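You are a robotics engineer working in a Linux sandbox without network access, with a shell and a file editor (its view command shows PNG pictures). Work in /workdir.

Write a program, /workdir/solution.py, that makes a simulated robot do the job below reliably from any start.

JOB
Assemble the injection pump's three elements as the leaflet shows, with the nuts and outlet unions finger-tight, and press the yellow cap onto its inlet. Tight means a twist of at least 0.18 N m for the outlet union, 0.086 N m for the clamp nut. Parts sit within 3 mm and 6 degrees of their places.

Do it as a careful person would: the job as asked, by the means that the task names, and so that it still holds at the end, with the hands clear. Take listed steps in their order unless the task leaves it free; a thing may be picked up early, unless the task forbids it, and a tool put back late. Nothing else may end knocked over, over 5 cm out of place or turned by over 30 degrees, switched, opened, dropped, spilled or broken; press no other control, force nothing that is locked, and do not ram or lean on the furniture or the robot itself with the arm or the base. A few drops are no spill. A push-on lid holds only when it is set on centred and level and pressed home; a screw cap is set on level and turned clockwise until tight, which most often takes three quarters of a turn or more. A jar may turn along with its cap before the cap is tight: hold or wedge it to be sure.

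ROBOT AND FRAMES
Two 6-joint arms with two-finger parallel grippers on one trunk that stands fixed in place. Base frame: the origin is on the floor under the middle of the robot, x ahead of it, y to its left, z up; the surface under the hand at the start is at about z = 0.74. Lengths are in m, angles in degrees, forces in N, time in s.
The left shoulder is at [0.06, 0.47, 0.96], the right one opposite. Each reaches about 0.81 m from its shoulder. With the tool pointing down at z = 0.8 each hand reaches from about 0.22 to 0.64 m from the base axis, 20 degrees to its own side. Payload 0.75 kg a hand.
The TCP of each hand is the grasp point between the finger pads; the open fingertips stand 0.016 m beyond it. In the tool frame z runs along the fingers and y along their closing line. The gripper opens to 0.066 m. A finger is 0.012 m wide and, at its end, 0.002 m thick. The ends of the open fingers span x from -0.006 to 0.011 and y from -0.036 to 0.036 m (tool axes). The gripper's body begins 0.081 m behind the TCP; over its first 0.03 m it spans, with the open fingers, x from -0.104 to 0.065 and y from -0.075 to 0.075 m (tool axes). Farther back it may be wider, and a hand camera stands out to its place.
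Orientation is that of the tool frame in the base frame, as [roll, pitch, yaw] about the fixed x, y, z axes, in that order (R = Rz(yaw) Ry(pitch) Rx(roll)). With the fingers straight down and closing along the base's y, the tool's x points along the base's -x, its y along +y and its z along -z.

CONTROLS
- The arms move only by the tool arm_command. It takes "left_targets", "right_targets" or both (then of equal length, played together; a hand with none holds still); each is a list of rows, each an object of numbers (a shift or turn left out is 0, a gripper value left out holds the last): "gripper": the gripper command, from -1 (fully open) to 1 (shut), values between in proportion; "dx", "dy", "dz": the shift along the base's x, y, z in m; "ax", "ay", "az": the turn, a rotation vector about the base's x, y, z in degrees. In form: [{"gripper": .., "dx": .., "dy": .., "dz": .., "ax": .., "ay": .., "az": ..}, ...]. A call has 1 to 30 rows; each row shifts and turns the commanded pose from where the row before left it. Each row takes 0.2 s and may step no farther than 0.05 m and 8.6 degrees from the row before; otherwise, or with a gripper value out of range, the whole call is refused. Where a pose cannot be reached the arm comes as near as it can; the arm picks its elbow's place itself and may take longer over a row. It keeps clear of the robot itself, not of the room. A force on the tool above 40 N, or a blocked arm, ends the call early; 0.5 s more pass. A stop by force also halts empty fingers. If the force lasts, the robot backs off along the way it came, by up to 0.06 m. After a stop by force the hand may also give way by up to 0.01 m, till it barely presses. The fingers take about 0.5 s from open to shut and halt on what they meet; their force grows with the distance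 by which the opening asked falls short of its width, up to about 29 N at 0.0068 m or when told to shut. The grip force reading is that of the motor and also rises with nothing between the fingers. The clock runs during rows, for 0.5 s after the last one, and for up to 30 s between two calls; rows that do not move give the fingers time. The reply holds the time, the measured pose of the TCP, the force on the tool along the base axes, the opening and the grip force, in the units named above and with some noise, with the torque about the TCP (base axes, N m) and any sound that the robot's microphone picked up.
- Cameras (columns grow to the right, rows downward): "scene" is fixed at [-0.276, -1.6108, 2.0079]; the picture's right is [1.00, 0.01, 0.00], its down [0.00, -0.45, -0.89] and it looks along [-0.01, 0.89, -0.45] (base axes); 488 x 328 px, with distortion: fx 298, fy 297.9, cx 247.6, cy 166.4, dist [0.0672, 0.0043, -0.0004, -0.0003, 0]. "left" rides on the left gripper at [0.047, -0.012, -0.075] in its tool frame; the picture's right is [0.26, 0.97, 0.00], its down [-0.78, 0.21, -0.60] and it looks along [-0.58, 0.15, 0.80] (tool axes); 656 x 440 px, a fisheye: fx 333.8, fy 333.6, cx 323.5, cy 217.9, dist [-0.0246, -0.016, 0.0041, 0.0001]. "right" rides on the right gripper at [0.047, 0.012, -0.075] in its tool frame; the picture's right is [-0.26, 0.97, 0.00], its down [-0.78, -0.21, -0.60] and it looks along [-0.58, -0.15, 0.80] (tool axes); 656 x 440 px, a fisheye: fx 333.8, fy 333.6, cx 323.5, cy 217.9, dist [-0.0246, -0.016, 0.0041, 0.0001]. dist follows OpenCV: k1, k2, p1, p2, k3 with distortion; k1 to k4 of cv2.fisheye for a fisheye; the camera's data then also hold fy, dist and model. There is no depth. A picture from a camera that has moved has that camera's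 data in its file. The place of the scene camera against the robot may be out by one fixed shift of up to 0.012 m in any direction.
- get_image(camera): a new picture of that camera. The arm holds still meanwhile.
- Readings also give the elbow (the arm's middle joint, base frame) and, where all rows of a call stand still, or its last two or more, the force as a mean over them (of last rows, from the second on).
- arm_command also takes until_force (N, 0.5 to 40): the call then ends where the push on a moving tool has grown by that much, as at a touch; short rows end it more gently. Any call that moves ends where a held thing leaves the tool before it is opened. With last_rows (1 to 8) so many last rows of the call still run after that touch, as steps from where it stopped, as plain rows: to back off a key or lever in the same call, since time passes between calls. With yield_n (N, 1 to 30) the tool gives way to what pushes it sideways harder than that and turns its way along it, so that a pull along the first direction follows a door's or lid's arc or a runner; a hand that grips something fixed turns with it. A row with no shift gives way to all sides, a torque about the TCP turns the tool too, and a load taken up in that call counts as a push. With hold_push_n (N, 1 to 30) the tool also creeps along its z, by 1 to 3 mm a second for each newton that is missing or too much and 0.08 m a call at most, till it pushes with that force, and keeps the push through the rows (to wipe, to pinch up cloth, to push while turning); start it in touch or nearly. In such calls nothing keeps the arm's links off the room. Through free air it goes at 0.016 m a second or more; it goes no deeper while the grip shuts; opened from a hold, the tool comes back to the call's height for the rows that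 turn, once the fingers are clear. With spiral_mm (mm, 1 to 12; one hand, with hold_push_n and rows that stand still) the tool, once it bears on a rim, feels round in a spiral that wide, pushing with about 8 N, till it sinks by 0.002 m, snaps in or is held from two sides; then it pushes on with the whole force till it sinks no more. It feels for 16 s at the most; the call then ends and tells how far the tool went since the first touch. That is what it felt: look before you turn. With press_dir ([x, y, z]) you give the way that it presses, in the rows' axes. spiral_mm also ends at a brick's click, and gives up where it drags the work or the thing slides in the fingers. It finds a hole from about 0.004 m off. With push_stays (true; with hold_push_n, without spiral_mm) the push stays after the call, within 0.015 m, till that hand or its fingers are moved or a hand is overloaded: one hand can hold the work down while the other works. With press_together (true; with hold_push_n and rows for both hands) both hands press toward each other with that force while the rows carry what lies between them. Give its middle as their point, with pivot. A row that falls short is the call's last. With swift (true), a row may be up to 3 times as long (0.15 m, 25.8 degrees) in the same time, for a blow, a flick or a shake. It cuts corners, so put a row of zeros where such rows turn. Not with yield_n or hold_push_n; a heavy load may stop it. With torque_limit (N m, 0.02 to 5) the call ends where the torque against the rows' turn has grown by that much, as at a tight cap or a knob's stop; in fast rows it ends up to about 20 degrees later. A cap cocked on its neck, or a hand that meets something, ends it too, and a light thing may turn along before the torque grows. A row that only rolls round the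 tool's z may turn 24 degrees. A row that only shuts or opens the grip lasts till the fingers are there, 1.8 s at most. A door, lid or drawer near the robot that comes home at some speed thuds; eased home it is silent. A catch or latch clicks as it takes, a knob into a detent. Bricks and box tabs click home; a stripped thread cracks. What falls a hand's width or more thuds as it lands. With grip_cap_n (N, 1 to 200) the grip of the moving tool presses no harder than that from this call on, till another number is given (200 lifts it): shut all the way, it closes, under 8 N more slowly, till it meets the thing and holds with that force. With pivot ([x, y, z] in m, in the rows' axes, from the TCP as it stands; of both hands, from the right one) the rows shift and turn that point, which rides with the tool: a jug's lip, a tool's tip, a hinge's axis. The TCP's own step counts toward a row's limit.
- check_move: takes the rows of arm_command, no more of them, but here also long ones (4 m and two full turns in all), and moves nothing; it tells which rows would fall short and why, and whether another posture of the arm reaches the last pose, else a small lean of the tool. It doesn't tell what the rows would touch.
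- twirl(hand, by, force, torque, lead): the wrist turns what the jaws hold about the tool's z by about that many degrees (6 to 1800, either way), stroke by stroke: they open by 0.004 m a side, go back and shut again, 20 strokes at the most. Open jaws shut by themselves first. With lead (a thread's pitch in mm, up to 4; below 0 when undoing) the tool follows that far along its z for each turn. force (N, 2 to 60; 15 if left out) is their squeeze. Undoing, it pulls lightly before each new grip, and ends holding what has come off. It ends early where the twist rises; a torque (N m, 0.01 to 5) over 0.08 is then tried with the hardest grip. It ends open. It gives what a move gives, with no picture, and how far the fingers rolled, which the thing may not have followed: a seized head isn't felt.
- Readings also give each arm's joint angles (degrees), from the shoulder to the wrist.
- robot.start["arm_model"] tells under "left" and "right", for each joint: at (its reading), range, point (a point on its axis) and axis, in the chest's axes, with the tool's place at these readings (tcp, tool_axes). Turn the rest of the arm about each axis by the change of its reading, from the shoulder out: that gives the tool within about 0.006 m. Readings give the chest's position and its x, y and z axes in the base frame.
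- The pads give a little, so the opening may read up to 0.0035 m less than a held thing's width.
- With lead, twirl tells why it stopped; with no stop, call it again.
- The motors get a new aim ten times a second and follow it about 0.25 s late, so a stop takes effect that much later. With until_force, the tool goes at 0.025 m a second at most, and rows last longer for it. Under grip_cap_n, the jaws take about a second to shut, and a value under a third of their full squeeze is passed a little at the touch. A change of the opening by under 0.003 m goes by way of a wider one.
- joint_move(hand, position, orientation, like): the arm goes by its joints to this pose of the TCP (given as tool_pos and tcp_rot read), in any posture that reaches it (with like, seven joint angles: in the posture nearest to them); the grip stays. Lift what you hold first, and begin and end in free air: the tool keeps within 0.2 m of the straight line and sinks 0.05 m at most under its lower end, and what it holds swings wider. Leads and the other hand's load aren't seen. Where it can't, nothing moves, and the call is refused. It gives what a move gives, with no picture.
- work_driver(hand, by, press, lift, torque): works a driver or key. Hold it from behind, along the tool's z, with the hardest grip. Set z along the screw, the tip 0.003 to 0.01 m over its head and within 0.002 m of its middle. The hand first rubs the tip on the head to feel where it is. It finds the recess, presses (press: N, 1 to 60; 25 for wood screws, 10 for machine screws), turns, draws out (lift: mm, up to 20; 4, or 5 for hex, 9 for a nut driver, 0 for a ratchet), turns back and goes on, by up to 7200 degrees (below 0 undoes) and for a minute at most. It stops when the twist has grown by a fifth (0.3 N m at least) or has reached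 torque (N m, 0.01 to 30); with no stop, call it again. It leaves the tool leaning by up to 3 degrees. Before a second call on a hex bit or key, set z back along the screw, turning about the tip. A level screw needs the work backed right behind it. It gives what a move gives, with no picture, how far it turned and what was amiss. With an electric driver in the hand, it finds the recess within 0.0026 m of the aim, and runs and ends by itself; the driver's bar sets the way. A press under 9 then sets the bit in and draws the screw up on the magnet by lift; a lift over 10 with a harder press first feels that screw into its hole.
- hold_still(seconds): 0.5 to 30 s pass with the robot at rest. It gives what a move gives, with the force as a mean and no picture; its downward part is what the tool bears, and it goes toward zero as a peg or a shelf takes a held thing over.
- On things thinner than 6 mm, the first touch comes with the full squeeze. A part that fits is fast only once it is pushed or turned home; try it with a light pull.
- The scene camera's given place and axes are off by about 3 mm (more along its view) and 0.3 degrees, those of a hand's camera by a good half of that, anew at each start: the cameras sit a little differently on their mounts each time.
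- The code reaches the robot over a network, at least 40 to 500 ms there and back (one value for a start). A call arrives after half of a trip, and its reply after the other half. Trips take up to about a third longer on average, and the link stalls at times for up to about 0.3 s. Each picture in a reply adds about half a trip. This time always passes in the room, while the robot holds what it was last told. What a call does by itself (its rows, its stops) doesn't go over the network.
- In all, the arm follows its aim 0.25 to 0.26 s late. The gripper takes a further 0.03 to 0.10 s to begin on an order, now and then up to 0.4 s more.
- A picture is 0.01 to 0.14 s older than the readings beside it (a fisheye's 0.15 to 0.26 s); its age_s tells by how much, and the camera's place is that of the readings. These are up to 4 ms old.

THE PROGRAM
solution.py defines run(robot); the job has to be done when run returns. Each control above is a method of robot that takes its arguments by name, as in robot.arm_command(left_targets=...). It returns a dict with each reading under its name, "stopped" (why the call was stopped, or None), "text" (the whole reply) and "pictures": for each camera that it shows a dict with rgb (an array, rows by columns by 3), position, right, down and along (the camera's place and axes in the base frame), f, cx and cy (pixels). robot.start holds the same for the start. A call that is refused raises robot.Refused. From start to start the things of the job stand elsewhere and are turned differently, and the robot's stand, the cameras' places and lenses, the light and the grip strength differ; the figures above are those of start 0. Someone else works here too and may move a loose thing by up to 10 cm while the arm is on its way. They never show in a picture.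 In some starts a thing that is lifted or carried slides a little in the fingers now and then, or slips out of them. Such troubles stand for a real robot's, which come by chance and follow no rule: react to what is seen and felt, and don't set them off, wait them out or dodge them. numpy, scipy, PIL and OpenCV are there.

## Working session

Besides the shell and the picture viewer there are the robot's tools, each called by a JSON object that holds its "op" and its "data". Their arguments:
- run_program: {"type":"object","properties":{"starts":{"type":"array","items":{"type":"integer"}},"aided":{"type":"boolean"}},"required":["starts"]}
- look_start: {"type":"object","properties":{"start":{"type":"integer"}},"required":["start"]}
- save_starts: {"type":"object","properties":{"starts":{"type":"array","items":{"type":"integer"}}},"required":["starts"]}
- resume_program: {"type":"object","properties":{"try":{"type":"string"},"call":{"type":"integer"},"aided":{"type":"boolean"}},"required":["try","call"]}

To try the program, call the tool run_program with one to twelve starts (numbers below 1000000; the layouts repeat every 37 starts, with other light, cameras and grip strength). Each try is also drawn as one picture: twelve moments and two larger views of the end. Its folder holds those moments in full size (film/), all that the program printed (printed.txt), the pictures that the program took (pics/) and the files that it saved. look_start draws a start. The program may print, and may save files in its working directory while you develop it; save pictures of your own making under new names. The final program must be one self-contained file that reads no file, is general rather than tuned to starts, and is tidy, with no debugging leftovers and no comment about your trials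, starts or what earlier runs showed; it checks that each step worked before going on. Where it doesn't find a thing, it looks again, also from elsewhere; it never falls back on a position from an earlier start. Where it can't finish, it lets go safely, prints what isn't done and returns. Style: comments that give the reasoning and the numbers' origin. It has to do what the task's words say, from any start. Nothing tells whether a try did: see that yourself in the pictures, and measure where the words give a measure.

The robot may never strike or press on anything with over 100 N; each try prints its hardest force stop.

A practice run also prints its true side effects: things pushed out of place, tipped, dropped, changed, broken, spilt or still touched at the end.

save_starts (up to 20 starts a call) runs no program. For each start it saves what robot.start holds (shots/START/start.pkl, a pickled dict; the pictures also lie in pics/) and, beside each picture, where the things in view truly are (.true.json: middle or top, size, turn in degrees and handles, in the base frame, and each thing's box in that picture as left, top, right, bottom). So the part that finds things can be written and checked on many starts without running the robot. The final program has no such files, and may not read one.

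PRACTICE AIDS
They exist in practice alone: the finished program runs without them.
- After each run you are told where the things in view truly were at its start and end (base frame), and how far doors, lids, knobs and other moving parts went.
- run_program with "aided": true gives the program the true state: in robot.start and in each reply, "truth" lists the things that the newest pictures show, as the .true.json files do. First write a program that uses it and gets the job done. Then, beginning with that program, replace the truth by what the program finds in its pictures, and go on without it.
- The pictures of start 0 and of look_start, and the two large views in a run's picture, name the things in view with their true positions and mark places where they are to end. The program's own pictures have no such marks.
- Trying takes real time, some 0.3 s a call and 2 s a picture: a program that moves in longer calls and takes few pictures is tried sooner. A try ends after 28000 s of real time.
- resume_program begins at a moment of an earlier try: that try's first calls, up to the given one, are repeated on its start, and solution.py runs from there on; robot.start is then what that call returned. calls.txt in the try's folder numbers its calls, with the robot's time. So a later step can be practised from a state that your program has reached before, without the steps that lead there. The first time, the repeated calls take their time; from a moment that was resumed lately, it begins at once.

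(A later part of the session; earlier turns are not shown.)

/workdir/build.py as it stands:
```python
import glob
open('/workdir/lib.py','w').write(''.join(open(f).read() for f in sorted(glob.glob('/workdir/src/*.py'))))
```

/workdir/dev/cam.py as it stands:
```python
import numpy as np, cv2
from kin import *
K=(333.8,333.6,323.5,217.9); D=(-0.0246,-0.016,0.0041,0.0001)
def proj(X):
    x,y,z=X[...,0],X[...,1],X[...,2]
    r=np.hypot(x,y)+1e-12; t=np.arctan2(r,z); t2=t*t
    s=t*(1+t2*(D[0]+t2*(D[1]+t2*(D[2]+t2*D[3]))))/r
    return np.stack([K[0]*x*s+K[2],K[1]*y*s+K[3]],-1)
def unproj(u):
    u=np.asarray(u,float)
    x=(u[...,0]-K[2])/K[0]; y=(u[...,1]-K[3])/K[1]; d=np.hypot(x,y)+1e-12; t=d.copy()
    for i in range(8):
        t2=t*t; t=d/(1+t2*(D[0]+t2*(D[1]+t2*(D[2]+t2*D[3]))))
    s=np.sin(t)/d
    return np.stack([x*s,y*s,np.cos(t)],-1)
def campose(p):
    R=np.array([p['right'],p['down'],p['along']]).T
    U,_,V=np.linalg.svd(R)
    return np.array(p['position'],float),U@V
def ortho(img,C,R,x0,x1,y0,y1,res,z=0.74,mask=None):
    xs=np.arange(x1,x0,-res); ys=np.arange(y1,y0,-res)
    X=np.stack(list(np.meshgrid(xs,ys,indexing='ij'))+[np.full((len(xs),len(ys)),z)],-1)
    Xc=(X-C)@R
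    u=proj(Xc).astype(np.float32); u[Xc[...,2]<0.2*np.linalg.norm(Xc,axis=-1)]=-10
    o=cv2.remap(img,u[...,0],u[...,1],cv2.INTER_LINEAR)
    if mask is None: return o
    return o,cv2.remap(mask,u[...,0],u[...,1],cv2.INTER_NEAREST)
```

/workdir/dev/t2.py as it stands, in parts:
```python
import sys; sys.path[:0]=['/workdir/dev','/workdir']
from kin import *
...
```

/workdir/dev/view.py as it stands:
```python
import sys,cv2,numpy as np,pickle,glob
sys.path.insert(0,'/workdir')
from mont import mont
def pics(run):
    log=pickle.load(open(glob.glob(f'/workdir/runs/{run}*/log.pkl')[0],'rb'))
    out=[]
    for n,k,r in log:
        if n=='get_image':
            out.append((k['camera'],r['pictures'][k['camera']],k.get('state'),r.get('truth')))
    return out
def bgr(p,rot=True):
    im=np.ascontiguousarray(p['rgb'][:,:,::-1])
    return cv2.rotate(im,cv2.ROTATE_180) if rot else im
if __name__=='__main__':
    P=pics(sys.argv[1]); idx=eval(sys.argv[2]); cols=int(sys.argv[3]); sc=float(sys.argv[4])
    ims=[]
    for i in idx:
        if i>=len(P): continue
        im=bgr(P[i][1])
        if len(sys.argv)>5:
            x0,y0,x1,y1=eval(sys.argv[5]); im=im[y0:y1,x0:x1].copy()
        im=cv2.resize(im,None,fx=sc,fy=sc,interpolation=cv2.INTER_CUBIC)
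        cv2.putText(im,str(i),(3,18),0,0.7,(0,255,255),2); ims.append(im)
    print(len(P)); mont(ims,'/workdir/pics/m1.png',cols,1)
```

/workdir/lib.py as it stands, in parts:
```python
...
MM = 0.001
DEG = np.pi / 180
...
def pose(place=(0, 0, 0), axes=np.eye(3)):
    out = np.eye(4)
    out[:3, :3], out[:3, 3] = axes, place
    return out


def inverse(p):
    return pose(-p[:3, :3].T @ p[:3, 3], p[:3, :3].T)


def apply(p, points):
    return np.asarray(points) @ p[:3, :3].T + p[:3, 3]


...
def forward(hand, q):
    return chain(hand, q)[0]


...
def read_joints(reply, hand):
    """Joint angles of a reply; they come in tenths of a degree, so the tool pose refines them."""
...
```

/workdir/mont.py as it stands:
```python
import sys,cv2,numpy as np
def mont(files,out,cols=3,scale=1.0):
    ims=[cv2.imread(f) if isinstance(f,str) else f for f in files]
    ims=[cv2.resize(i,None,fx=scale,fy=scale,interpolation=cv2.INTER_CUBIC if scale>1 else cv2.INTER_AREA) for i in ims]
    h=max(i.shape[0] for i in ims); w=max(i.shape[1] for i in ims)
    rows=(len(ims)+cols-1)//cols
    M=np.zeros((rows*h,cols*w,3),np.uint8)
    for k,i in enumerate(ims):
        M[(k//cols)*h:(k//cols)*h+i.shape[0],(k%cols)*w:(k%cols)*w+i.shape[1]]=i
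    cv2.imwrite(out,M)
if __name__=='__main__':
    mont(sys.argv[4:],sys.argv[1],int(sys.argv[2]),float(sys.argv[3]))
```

View /workdir/pics/m1.png

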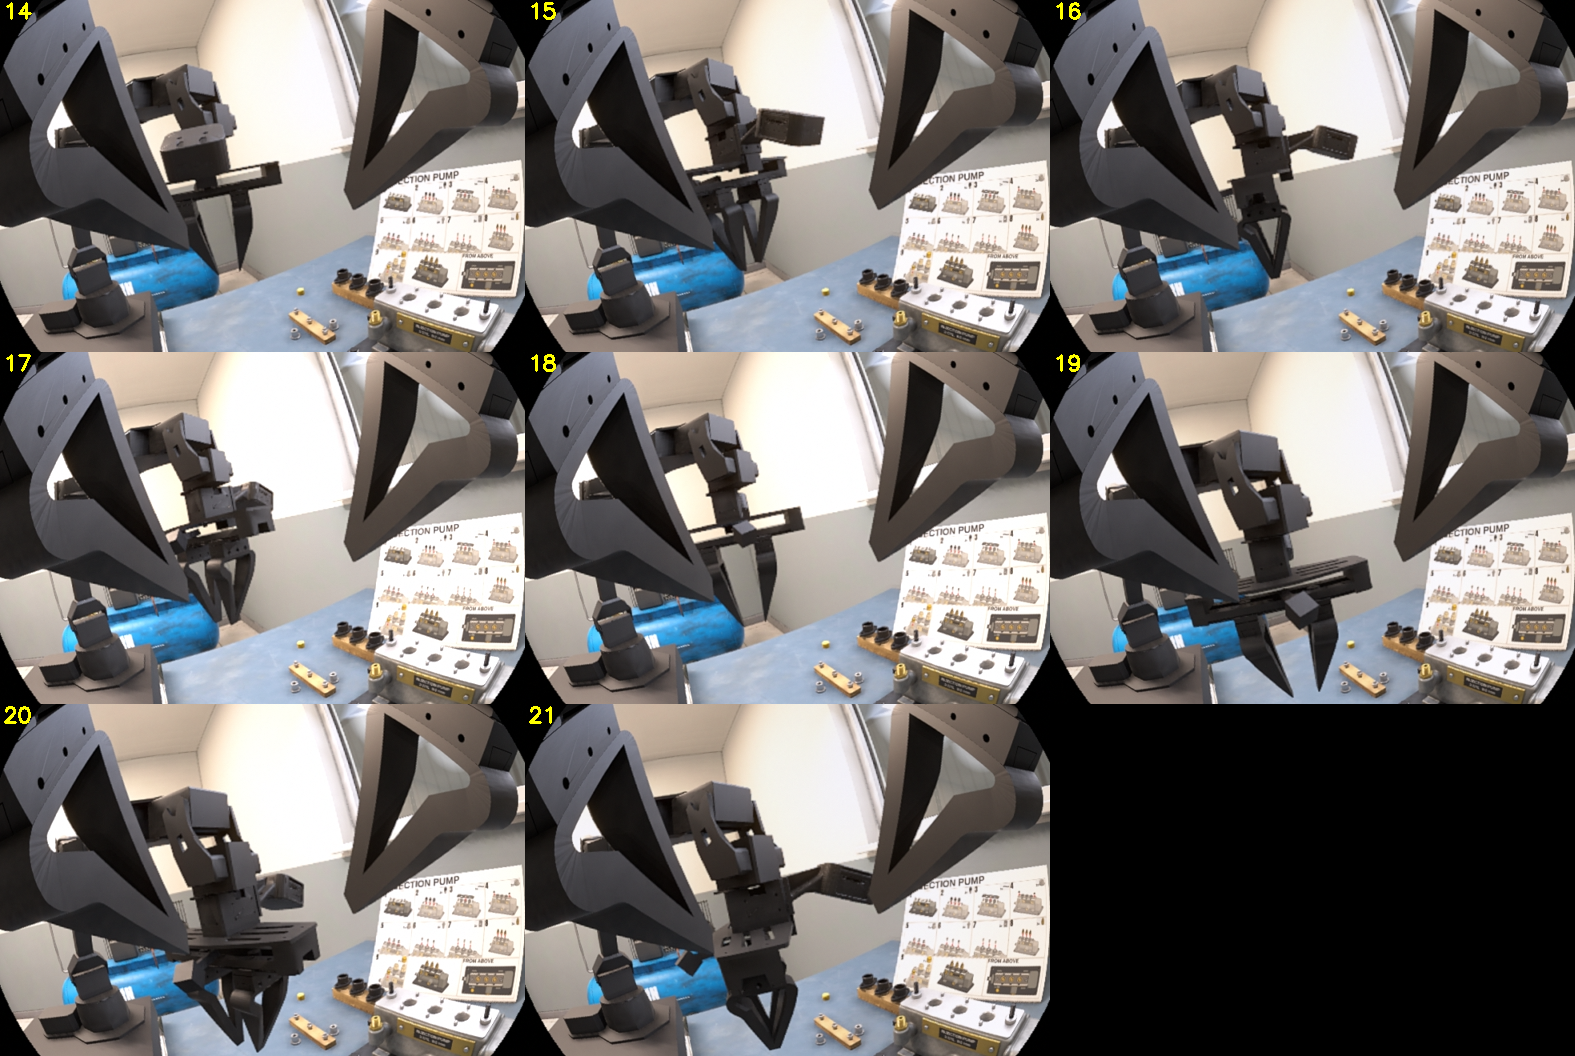

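```bash
cd /workdir; cat > dev/t4.py <<'E'
import sys; sys.path[:0]=['/workdir','/workdir/dev']
from lib import *
from view import pics
from cam import proj,campose
from mont import mont
P=pics('008')
off={'left':np.array([.78,0,-.56,-3.66,.11,-.36])*DEG,'right':np.array([-.45,-.9,.43,3.27,-3.23,-.8])*DEG}
sh={'left':np.array([3.1,-.5,-2.9])*MM,'right':np.array([3,2.4,-.7])*MM}
def cam(i):
    h,p,st,_=P[i]; q=read_joints(st,h); C,R=campose(p); M=inverse(forward(h,q))@pose(C,R); M[:3,3]+=sh[h]
    return forward(h,q+off[h])@M
def plane(i,ax,lo,hi,z0,z1,ppm,at=0):
    T=forward('left',read_joints(P[i][2],'left')+off['left']); W=inverse(cam(i))@T
    a=np.arange(lo,hi,1/ppm); z=np.arange(z0,z1,1/ppm); X=np.zeros((len(z),len(a),3)); X[...,ax]=a[None]*MM; X[...,1-ax]=at*MM; X[...,2]=z[:,None]*MM
    u=proj(apply(W,X)).astype(np.float32); o=cv2.remap(np.ascontiguousarray(P[i][1]['rgb'][:,:,::-1]),u[...,0],u[...,1],cv2.INTER_CUBIC)
    o=(255*(o/255.)**0.6).astype(np.uint8)
    for zz in range(z0,z1,10):
        cv2.putText(o,str(zz),(0,int((zz-z0)*ppm)+4),0,0.35,(0,0,255))
        for aa in range(lo,hi,10): cv2.circle(o,(int((aa-lo)*ppm),int((zz-z0)*ppm)),1,(0,0,255) if aa and zz else (0,255,0),-1)
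    for aa in range(lo,hi,20): cv2.putText(o,str(aa),(int((aa-lo)*ppm)-8,10),0,0.35,(0,0,255))
    print(i,np.round(inverse(W)[:3,3]*1000))
    return o
if __name__=='__main__':
    mont([plane(16,0,-130,80,-210,30,3.6),plane(18,1,-100,100,-210,30,3.6)],'/workdir/pics/m1.png',2)
E
python3 dev/t4.py
```

```text
16 [ -19. -290.  -94.]
18 [288. -20. -82.]
```

View /workdir/pics/m1.png

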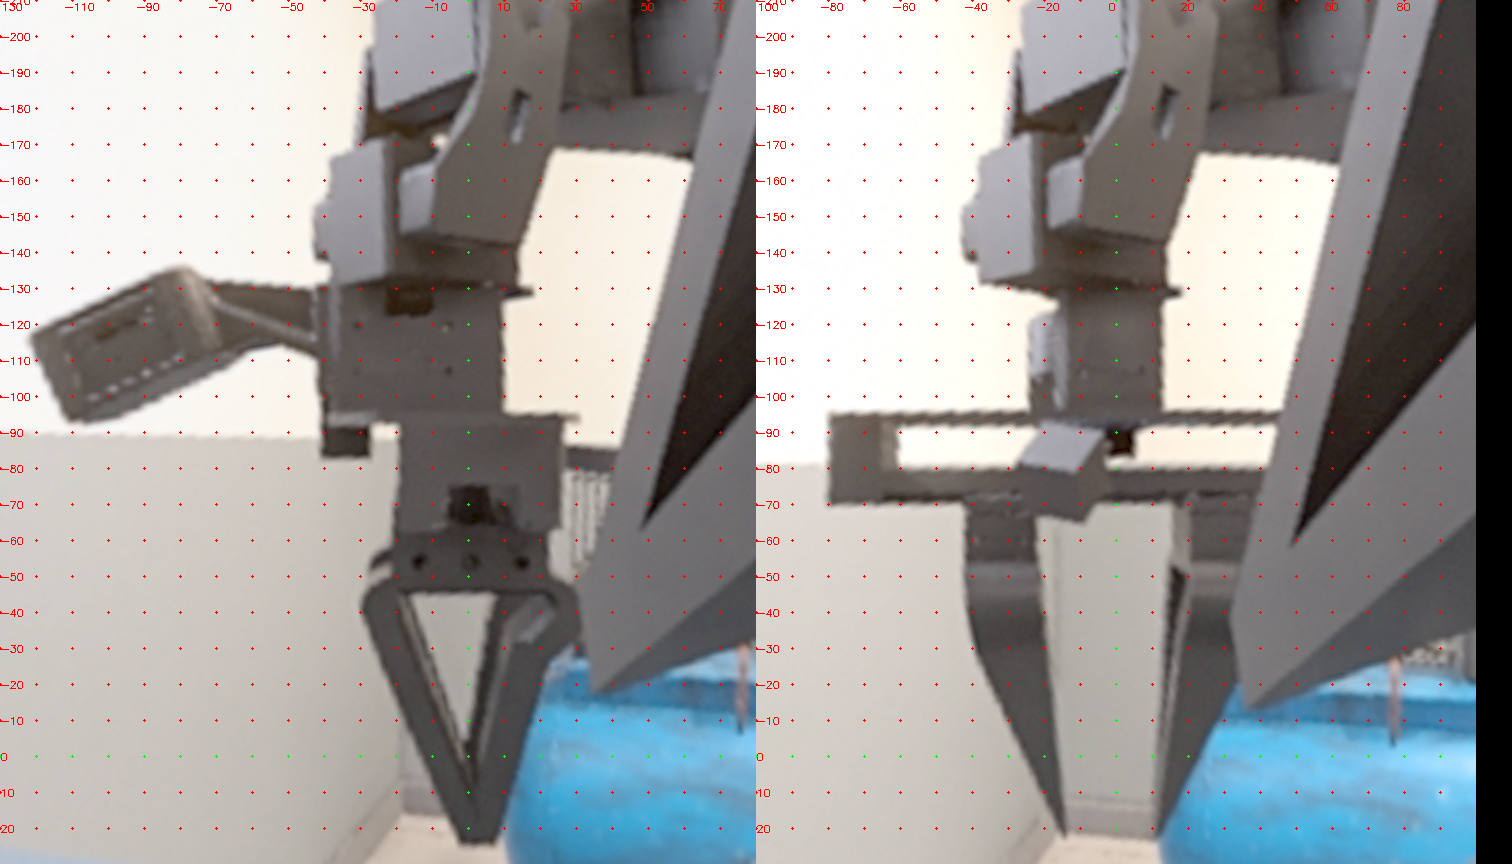

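```bash
cd /workdir; cat > dev/t5.py <<'E'
import sys; sys.path[:0]=['/workdir','/workdir/dev']
import cv2,numpy as np
from view import pics
from mont import mont
P=pics('008')
ims=[]
for i in (0,2,4,5):
    im=P[i][1]['rgb'][:,:,::-1]; im=(255*(im/255.)**0.55).astype(np.uint8); im=cv2.resize(im,None,fx=1.15,fy=1.15,interpolation=cv2.INTER_CUBIC)
    for x in range(0,656,50):
        cv2.putText(im,str(x),(int(x*1.15),10),0,0.35,(0,0,255))
        for y in range(0,440,50): cv2.circle(im,(int(x*1.15),int(y*1.15)),1,(0,0,255),-1)
    for y in range(0,440,50): cv2.putText(im,str(y),(0,int(y*1.15)),0,0.35,(0,0,255))
    ims.append(im)
mont(ims,'/workdir/pics/m1.png',2)
E
python3 dev/t5.py
```

```text
(no output)
```

View /workdir/pics/m1.png

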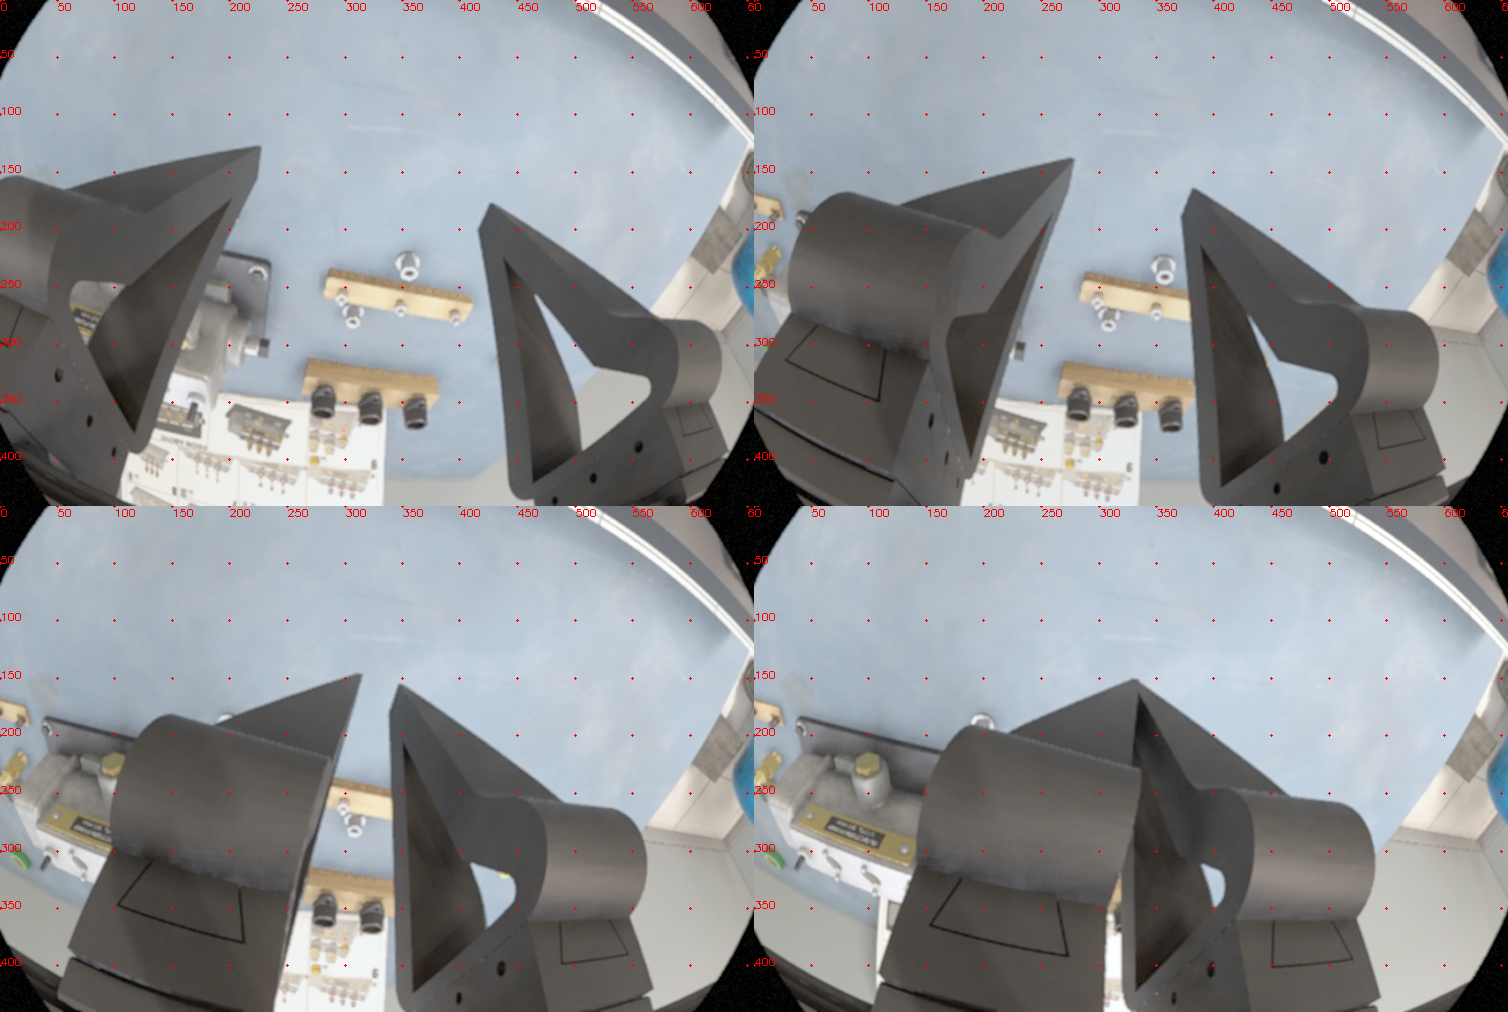

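```bash
cd /workdir; cat > src/20_shape.py <<'E'

# ---------------------------------------------------------------- shapes and their visible edges

class Prism:
    """An upright round or convex prism, perhaps with round holes. Built in mm, kept in m."""

    def __init__(self, low, high, diameter=None, corners=None, at=(0, 0), holes=(), rims=(True, True), sides=True):
        self.low, self.high, self.at = low * MM, high * MM, np.array(at, float) * MM
        self.radius = None if diameter is None else diameter * MM / 2
        self.corners = None if corners is None else np.array(corners, float) * MM + self.at
        self.holes = [(np.array([x, y]) * MM + self.at, d * MM / 2) for x, y, d in holes]
        self.rims, self.sides = rims, sides     # which of its edges show clearly in pictures
        if corners is not None:
            self.runs = np.roll(self.corners, -1, 0) - self.corners
            self.normals = self.runs[:, ::-1] * [1, -1] / np.linalg.norm(self.runs, axis=1)[:, None]
            self.levels = (self.normals * self.corners).sum(1)

    def edges(self, eye, spacing):
        """Points and tangents along its rims, creases and outline as seen from eye."""
        out = []

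        def line(a, b):
            count = int(np.linalg.norm(b - a) / spacing + 0.7)
            if count:
                out.append((a + np.outer((np.arange(count) + 0.5) / count, b - a),
                            np.tile((b - a) / np.linalg.norm(b - a), (count, 1))))

        def ring(centre, radius, z):
            a = np.linspace(0, 2 * np.pi, max(8, int(2 * np.pi * radius / spacing)), endpoint=False)
            c, s = np.cos(a), np.sin(a)
            out.append((np.c_[centre[0] + radius * c, centre[1] + radius * s, z + 0 * a], np.c_[-s, c, 0 * a]))

        for z, shows in zip((self.low, self.high), self.rims):
            if shows:
                if self.radius:
                    ring(self.at, self.radius, z)
                else:
                    for corner, run in zip(self.corners, self.runs):
                        line(np.r_[corner, z], np.r_[corner + run, z])
                for centre, radius in self.holes:
                    ring(centre, radius, z)
        uprights = []
        if self.sides and self.radius:
            d = eye[:2] - self.at
            if np.linalg.norm(d) > self.radius:
                swing = np.arccos(self.radius / np.linalg.norm(d))
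                uprights = [self.at + self.radius * np.array([np.cos(a), np.sin(a)])
                            for a in np.arctan2(d[1], d[0]) + np.array([swing, -swing])]
        elif self.sides:
            facing = self.normals @ eye[:2] > self.levels
            sharp = (self.normals * np.roll(self.normals, 1, 0)).sum(1) < np.cos(40 * DEG)
            uprights = self.corners[(facing != np.roll(facing, 1)) | (facing & sharp)]
        for foot in uprights:
            line(np.r_[foot, self.low], np.r_[foot, self.high])
        return out

    def hides(self, points, eye, skin=0.15 * MM):
        """Whether it lies between each point and the eye; the skin keeps its own edges in sight."""
        ray = eye - points + 1e-12

        def within(centre, radius):
            d = points[:, :2] - centre
            a, b = (ray[:, :2] ** 2).sum(1), (d * ray[:, :2]).sum(1)
            root = np.sqrt(np.maximum(b * b - a * ((d * d).sum(1) - radius ** 2), 0))
            return (-b - root) / a, (-b + root) / a

        ends = (np.array([[self.low + skin], [self.high - skin]]) - points[:, 2]) / ray[:, 2]
        enter, leave = np.maximum(ends.min(0), 0), np.minimum(ends.max(0), 1)
        if self.radius:
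            first, last = within(self.at, self.radius - skin)
        else:
            rate = ray[:, :2] @ self.normals.T + 1e-12
            cross = (self.levels - skin - points[:, :2] @ self.normals.T) / rate
            first, last = np.where(rate < 0, cross, -9).max(1), np.where(rate > 0, cross, 9).min(1)
        enter, leave = np.maximum(enter, first), np.minimum(leave, last)
        hidden = enter < leave
        for centre, radius in self.holes:
            first, last = within(centre, radius + skin)
            hidden &= (enter < first) | (leave > last)
        return hidden

    def distance(self, points):
        """About how far each point lies outside it (holes left aside)."""
        if self.radius:
            aside = np.linalg.norm(points[..., :2] - self.at, axis=-1) - self.radius
        else:
            aside = (points[..., :2] @ self.normals.T - self.levels).max(-1)
        beyond = np.maximum(self.low - points[..., 2], points[..., 2] - self.high)
        return np.hypot(np.maximum(aside, 0), np.maximum(beyond, 0)) + np.minimum(np.maximum(aside, beyond), 0)


def oblong(length, width, radius=0):
    """Corners, anticlockwise, of a rectangle with rounded corners."""
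    steps = np.linspace(0, np.pi / 2, 5 if radius else 1)
    return [(sx * (length / 2 - radius) + radius * np.cos(a + k * np.pi / 2),
             sy * (width / 2 - radius) + radius * np.sin(a + k * np.pi / 2))
            for k, (sx, sy) in enumerate([(1, 1), (-1, 1), (-1, -1), (1, -1)]) for a in steps]


def hexagon(across_flats):
    return [across_flats / np.sqrt(3) * np.array([np.cos(a), np.sin(a)]) for a in np.arange(6) * np.pi / 3]


def hidden_by(prisms, placed, points, eye):
    back = inverse(placed)
    points, eye = apply(back, points), apply(back, eye)
    hidden = np.zeros(len(points), bool)
    for prism in prisms:
        hidden |= prism.hides(points, eye)
    return hidden


def visible_edges(prisms, eye, spacing):
    """Edge points and tangents, in the shape's own frame, that the shape itself leaves in sight."""
    pieces = [piece for prism in prisms for piece in prism.edges(eye, spacing)]
    points, tangents = (np.vstack(column) for column in zip(*pieces))
    seen = ~hidden_by(prisms, np.eye(4), points, eye)
    return points[seen], tangents[seen]

E
cat > src/22_view.py <<'E'

# ---------------------------------------------------------------- pictures

class View:
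    """A fisheye picture with the camera's pose and the pixels that show the scene."""

    def __init__(self, picture, camera):
        self.camera = camera
        self.rgb = picture['rgb'].astype(np.float32)
        self.focal = np.array([picture['f'], picture['fy']])
        self.centre = np.array([picture['cx'], picture['cy']])
        self.bend = np.r_[picture['dist'][::-1], 1.0]
        self.smooth = cv2.GaussianBlur(self.rgb, (0, 0), 0.6)
        rows, columns = np.indices(self.rgb.shape[:2])
        # The lens circle darkens the corners from about 335 px off the middle.
        self.clear = (np.hypot(columns - self.centre[0], rows - self.centre[1]) < 335).astype(np.uint8)
        self.clear[:3] = self.clear[-3:] = self.clear[:, :3] = self.clear[:, -3:] = 0

    def pixels(self, local):
        """Pixels of points given in the camera's frame."""
        off = np.hypot(local[..., 0], local[..., 1]) + 1e-12
        angle = np.minimum(np.arctan2(off, local[..., 2]), 1.6)
        return local[..., :2] * (angle * np.polyval(self.bend, angle ** 2) / off)[..., None] * self.focal + self.centre

    def project(self, points):
        return self.pixels(apply(inverse(self.camera), points))

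    def rays(self, pixels):
        flat = (np.asarray(pixels) - self.centre) / self.focal
        off = np.linalg.norm(flat, axis=-1) + 1e-12
        angle = off
        for _ in range(6):
            angle = off / np.polyval(self.bend, angle ** 2)
        local = np.concatenate([flat * (np.sin(angle) / off)[..., None], np.cos(angle)[..., None]], -1)
        return local @ self.camera[:3, :3].T

    def on_level(self, pixels, height):
        rays, eye = self.rays(pixels), self.camera[:3, 3]
        return eye + rays * ((height - eye[2]) / np.minimum(rays[..., 2], -1e-3))[..., None]

    @staticmethod
    def sample(image, pixels, how=cv2.INTER_LINEAR):
        flat = np.asarray(pixels, np.float32).reshape(-1, 2)
        padded = np.zeros((-(-max(len(flat), 1) // 512) * 512, 2), np.float32)
        padded[:len(flat)] = flat
        values = cv2.remap(image, padded.reshape(-1, 512, 2), None, how)
        return values.reshape(len(padded), -1)[:len(flat)].reshape(np.shape(pixels)[:-1] + image.shape[2:])

    def shows(self, pixels):
        return self.sample(self.clear, pixels, cv2.INTER_NEAREST) > 0

    def normals(self, points, tangents):
        pixels = self.project(points)
        along = self.project(points + 0.1 * MM * tangents) - pixels
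        along /= np.linalg.norm(along, axis=-1, keepdims=True) + 1e-12
        return pixels, along[..., ::-1] * [1, -1]

    def steps(self, pixels, normals, reach, keep=3):
        """The strongest colour steps across each edge point: offset (px), contrast and brighter side."""
        across = np.arange(-reach - 1.5, reach + 1.6, 0.5)
        spots = (pixels[:, None, None] + across[:, None, None] * normals[:, None, None]
                 + np.array([-1.0, 0.0, 1.0])[:, None] * (normals[:, ::-1] * [1, -1])[:, None, None])
        profile = self.sample(self.smooth, spots, cv2.INTER_CUBIC).mean(2)
        change = profile[:, 2:] - profile[:, :-2]
        size = np.linalg.norm(change, axis=-1) / np.sqrt(3)
        left, middle, right = size[:, :-2], size[:, 1:-1], size[:, 2:]
        peak = np.where((middle >= left) & (middle > right) & self.shows(spots[:, 2:-2, 1]), middle, 0)
        fine = across[2:-2] + 0.25 * (left - right) / np.minimum(left - 2 * middle + right, -1e-6)
        best = np.argsort(-peak, axis=1)[:, :keep]
        return [np.take_along_axis(a, best, 1) for a in (fine, peak, np.sign(change.sum(-1))[:, 1:-1])]

E
python3 build.py
cat > dev/fing.py <<'E'
import sys; sys.path[:0]=['/workdir','/workdir/dev']
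from lib import *
from t4 import P,sh,campose
from scipy.optimize import least_squares
np.set_printoptions(precision=2,suppress=True,linewidth=170)
V=[]
for i in list(range(6))+list(range(7,13)):
    h,p,st,_=P[i]; q=read_joints(st,h); C,R=campose(p); M=inverse(forward(h,q))@pose(C,R); M[:3,3]+=sh[h]
    V.append((h,View(p,M),st[h+'_grip_width']))
# tip corners by hand (left camera), then lines
def tri(obs,side):
    def f(x): return np.concatenate([V[i][1].project(x*MM+[0,side*V[i][2]/2,0])-u for i,u in obs])
    r=least_squares(f,[0,0,0.]); print(side,r.x,r.fun); return r.x
k=1.15
def px(x,y,c,r): return np.array([(x-754*c)/k,(y-506*r)/k])
tri([(0,px(259,146,0,0)),(2,px(1073,158,1,0)),(4,px(361,674,0,1))],-1)
tri([(0,px(491,203,0,0)),(2,px(1194,188,1,0)),(4,px(399,683,0,1))],1)
tri([(0,px(479,230,0,0)),(2,px(1182,214,1,0)),(4,px(390,709,0,1))],1)
tri([(0,px(503,257,0,0)),(2,px(1203,246,1,0)),(4,px(403,740,0,1))],1)
tri([(0,px(533,482,0,0)),(2,px(1222,487,1,0)),(4,px(412,990,0,1))],1)
tri([(0,px(638,446,0,0)),(2,px(1324,457,1,0)),(4,px(501,968,0,1))],1)
tri([(0,px(593,477,0,0)),(2,px(1277,488,1,0)),(4,px(459,998,0,1))],1)
tri([(0,px(594,365,0,0)),(2,px(1279,360,1,0)),(4,px(470,862,0,1))],1)
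E
python3 dev/fing.py
```

```text
-1 [ 8.44  0.56 14.92] [ 0.05 -0.29 -0.06  0.37  0.01 -0.09]
1 [ 8.65  0.83 14.2 ] [ 0.56 -0.56 -0.86 -0.04  0.35  0.56]
1 [ 0.12  0.53 13.64] [ 0.56 -2.41  0.01  0.41 -0.49  1.86]
1 [ 1.78  3.07 -2.19] [ 0.69  0.52 -1.46 -1.11  0.81  0.6 ]
1 [-16.52   7.82 -55.49] [ 0.37 -1.01 -0.97 -0.83  0.45  1.66]
1 [ 11.87   8.58 -62.06] [ 0.37 -0.54 -0.74  0.3   0.36  0.14]
1 [ -0.05   8.66 -62.05] [ 0.18 -0.23 -0.38  0.12  0.19  0.08]
1 [  8.19   9.23 -41.93] [-1.08  0.49  1.8   1.   -0.76 -1.33]
```

```bash
cd /workdir; cat > dev/t6.py <<'E'
import sys,pickle; sys.path[:0]=['/workdir','/workdir/dev']
from vv import *
P,M,*_=pickle.load(open('dev/sfm0.pkl','rb')); T,X=pickle.load(open('dev/pose0.pkl','rb'))
c=np.array([0.565,0.03,0.864])
L=[]
for i,p in enumerate(P):
    C,R=T[i]; d=c-C; L.append((i,p[0],round(np.degrees(np.arcsin(-d[2]/np.linalg.norm(d)))),round(np.degrees(np.arctan2(d[1],d[0]))),round(1000*np.linalg.norm(d)),proj((c-C)@R).round()))
for l in L:
    if 50<l[5][0]<600 and 0<l[5][1]<440: print(l[:5],l[5],end='; ')
E
python3 dev/t6.py
```

```text
(1, 'left', 51, -60, 187) [205.  60.]; (2, 'left', 52, -45, 180) [254.  97.]; (3, 'left', 48, -20, 181) [363. 133.]; (4, 'left', 40, -15, 194) [380. 234.]; (5, 'left', 34, -26, 201) [146. 226.]; (6, 'left', 26, -64, 265) [242. 324.]; (7, 'left', 44, -30, 314) [499. 222.]; (8, 'right', 46, 62, 189) [418.  10.]; (9, 'right', 45, 45, 184) [342.  72.]; (10, 'right', 37, 39, 206) [351. 212.]; (11, 'left', 38, -56, 332) [120. 339.]; (13, 'left', 27, -28, 277) [176. 343.]; (14, 'left', 47, -54, 239) [184. 227.]; (16, 'left', -2, -56, 337) [ 89. 328.]; (18, 'left', -7, -53, 347) [120. 296.]; (30, 'left', 36, -17, 144) [162.  74.]; (31, 'left', 37, 7, 123) [180.  14.]; (32, 'left', 24, -48, 151)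 [277. 150.]; (33, 'left', 33, 1, 133) [347.  82.]; (34, 'left', 27, 22, 127) [494.  98.]; (35, 'left', 25, 33, 144) [449.  98.]; (36, 'left', 24, -1, 105) [529. 134.]; (37, 'left', 35, -13, 181) [257. 195.]; (38, 'left', 11, -18, 218) [273. 236.]; (39, 'left', 5, 1, 244) [317. 219.]; (40, 'left', 4, 5, 256) [462. 292.]; (41, 'left', -4, -8, 272) [246. 393.]; (42, 'left', -12, -18, 281) [283. 347.]; (43, 'left', 37, -3, 289) [167. 318.]; (44, 'right', 32, 62, 380) [544. 324.]; (46, 'right', 25, 38, 311) [523. 322.]; (47, 'right', 39, 63, 282) [486. 226.]; (49, 'right', -2, 61, 347) [594. 281.]; (50, 'right', -5, 66, 387) [454. 297.]; (51, 'right', -7, 58, 373) [573. 291.]; (52, 'right', -1, 66, 471) [550. 346.]; (53, 'right', -6, 64, 504) [509. 303.]; (54, 'right', 0, 74, 448) [566. 238.]; (55, 'right', 3, 74, 345) [506. 260.]; (56, 'right', 9, 88, 378) [595. 211.]; (58, 'right', 3, 98, 425) [407. 269.]; (60, 'right', 10, 85, 499) [426. 271.]; (61, 'right', 22, 69, 341) [409. 227.]; (62, 'right', 27, 76, 240) [403. 142.]; (63, 'right', 28, 90, 228) [301. 122.]; (64, 'right', 29, 57, 187) [504.  52.]; (65, 'right', 31, 71, 187) [382.  83.]; (66, 'right', 36, 70, 143) [357.  15.]; (67, 'right', 33, 85, 153) [314.  38.]; (68, 'right', 31, 49, 135) [378.  50.]; (69, 'right', 36, 62, 218) [327. 214.]; (70, 'right', 13, 53, 253) [314. 257.]; (71, 'right', 9, 34, 237) [281. 224.]; (72, 'right', 11, 31, 219) [149. 314.]; (73, 'right', 2, 40, 294) [369. 391.]; (74, 'right', 38, 40, 327) [355. 340.]; 
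```

```bash
cd /workdir; cat > dev/t6.py <<'E'
import sys,pickle; sys.path[:0]=['/workdir','/workdir/dev']
from vv import *
P,M,*_=pickle.load(open('dev/sfm0.pkl','rb')); T,X=pickle.load(open('dev/pose0.pkl','rb'))
ims=[cv2.rotate(P[i][1]['rgb'][:,:,::-1].copy(),cv2.ROTATE_180) for i in (3,9,33,35,68,37)]
mont(ims,'/workdir/pics/m1.png',2,1.15)
E
python3 dev/t6.py
```

```text
(no output)
```

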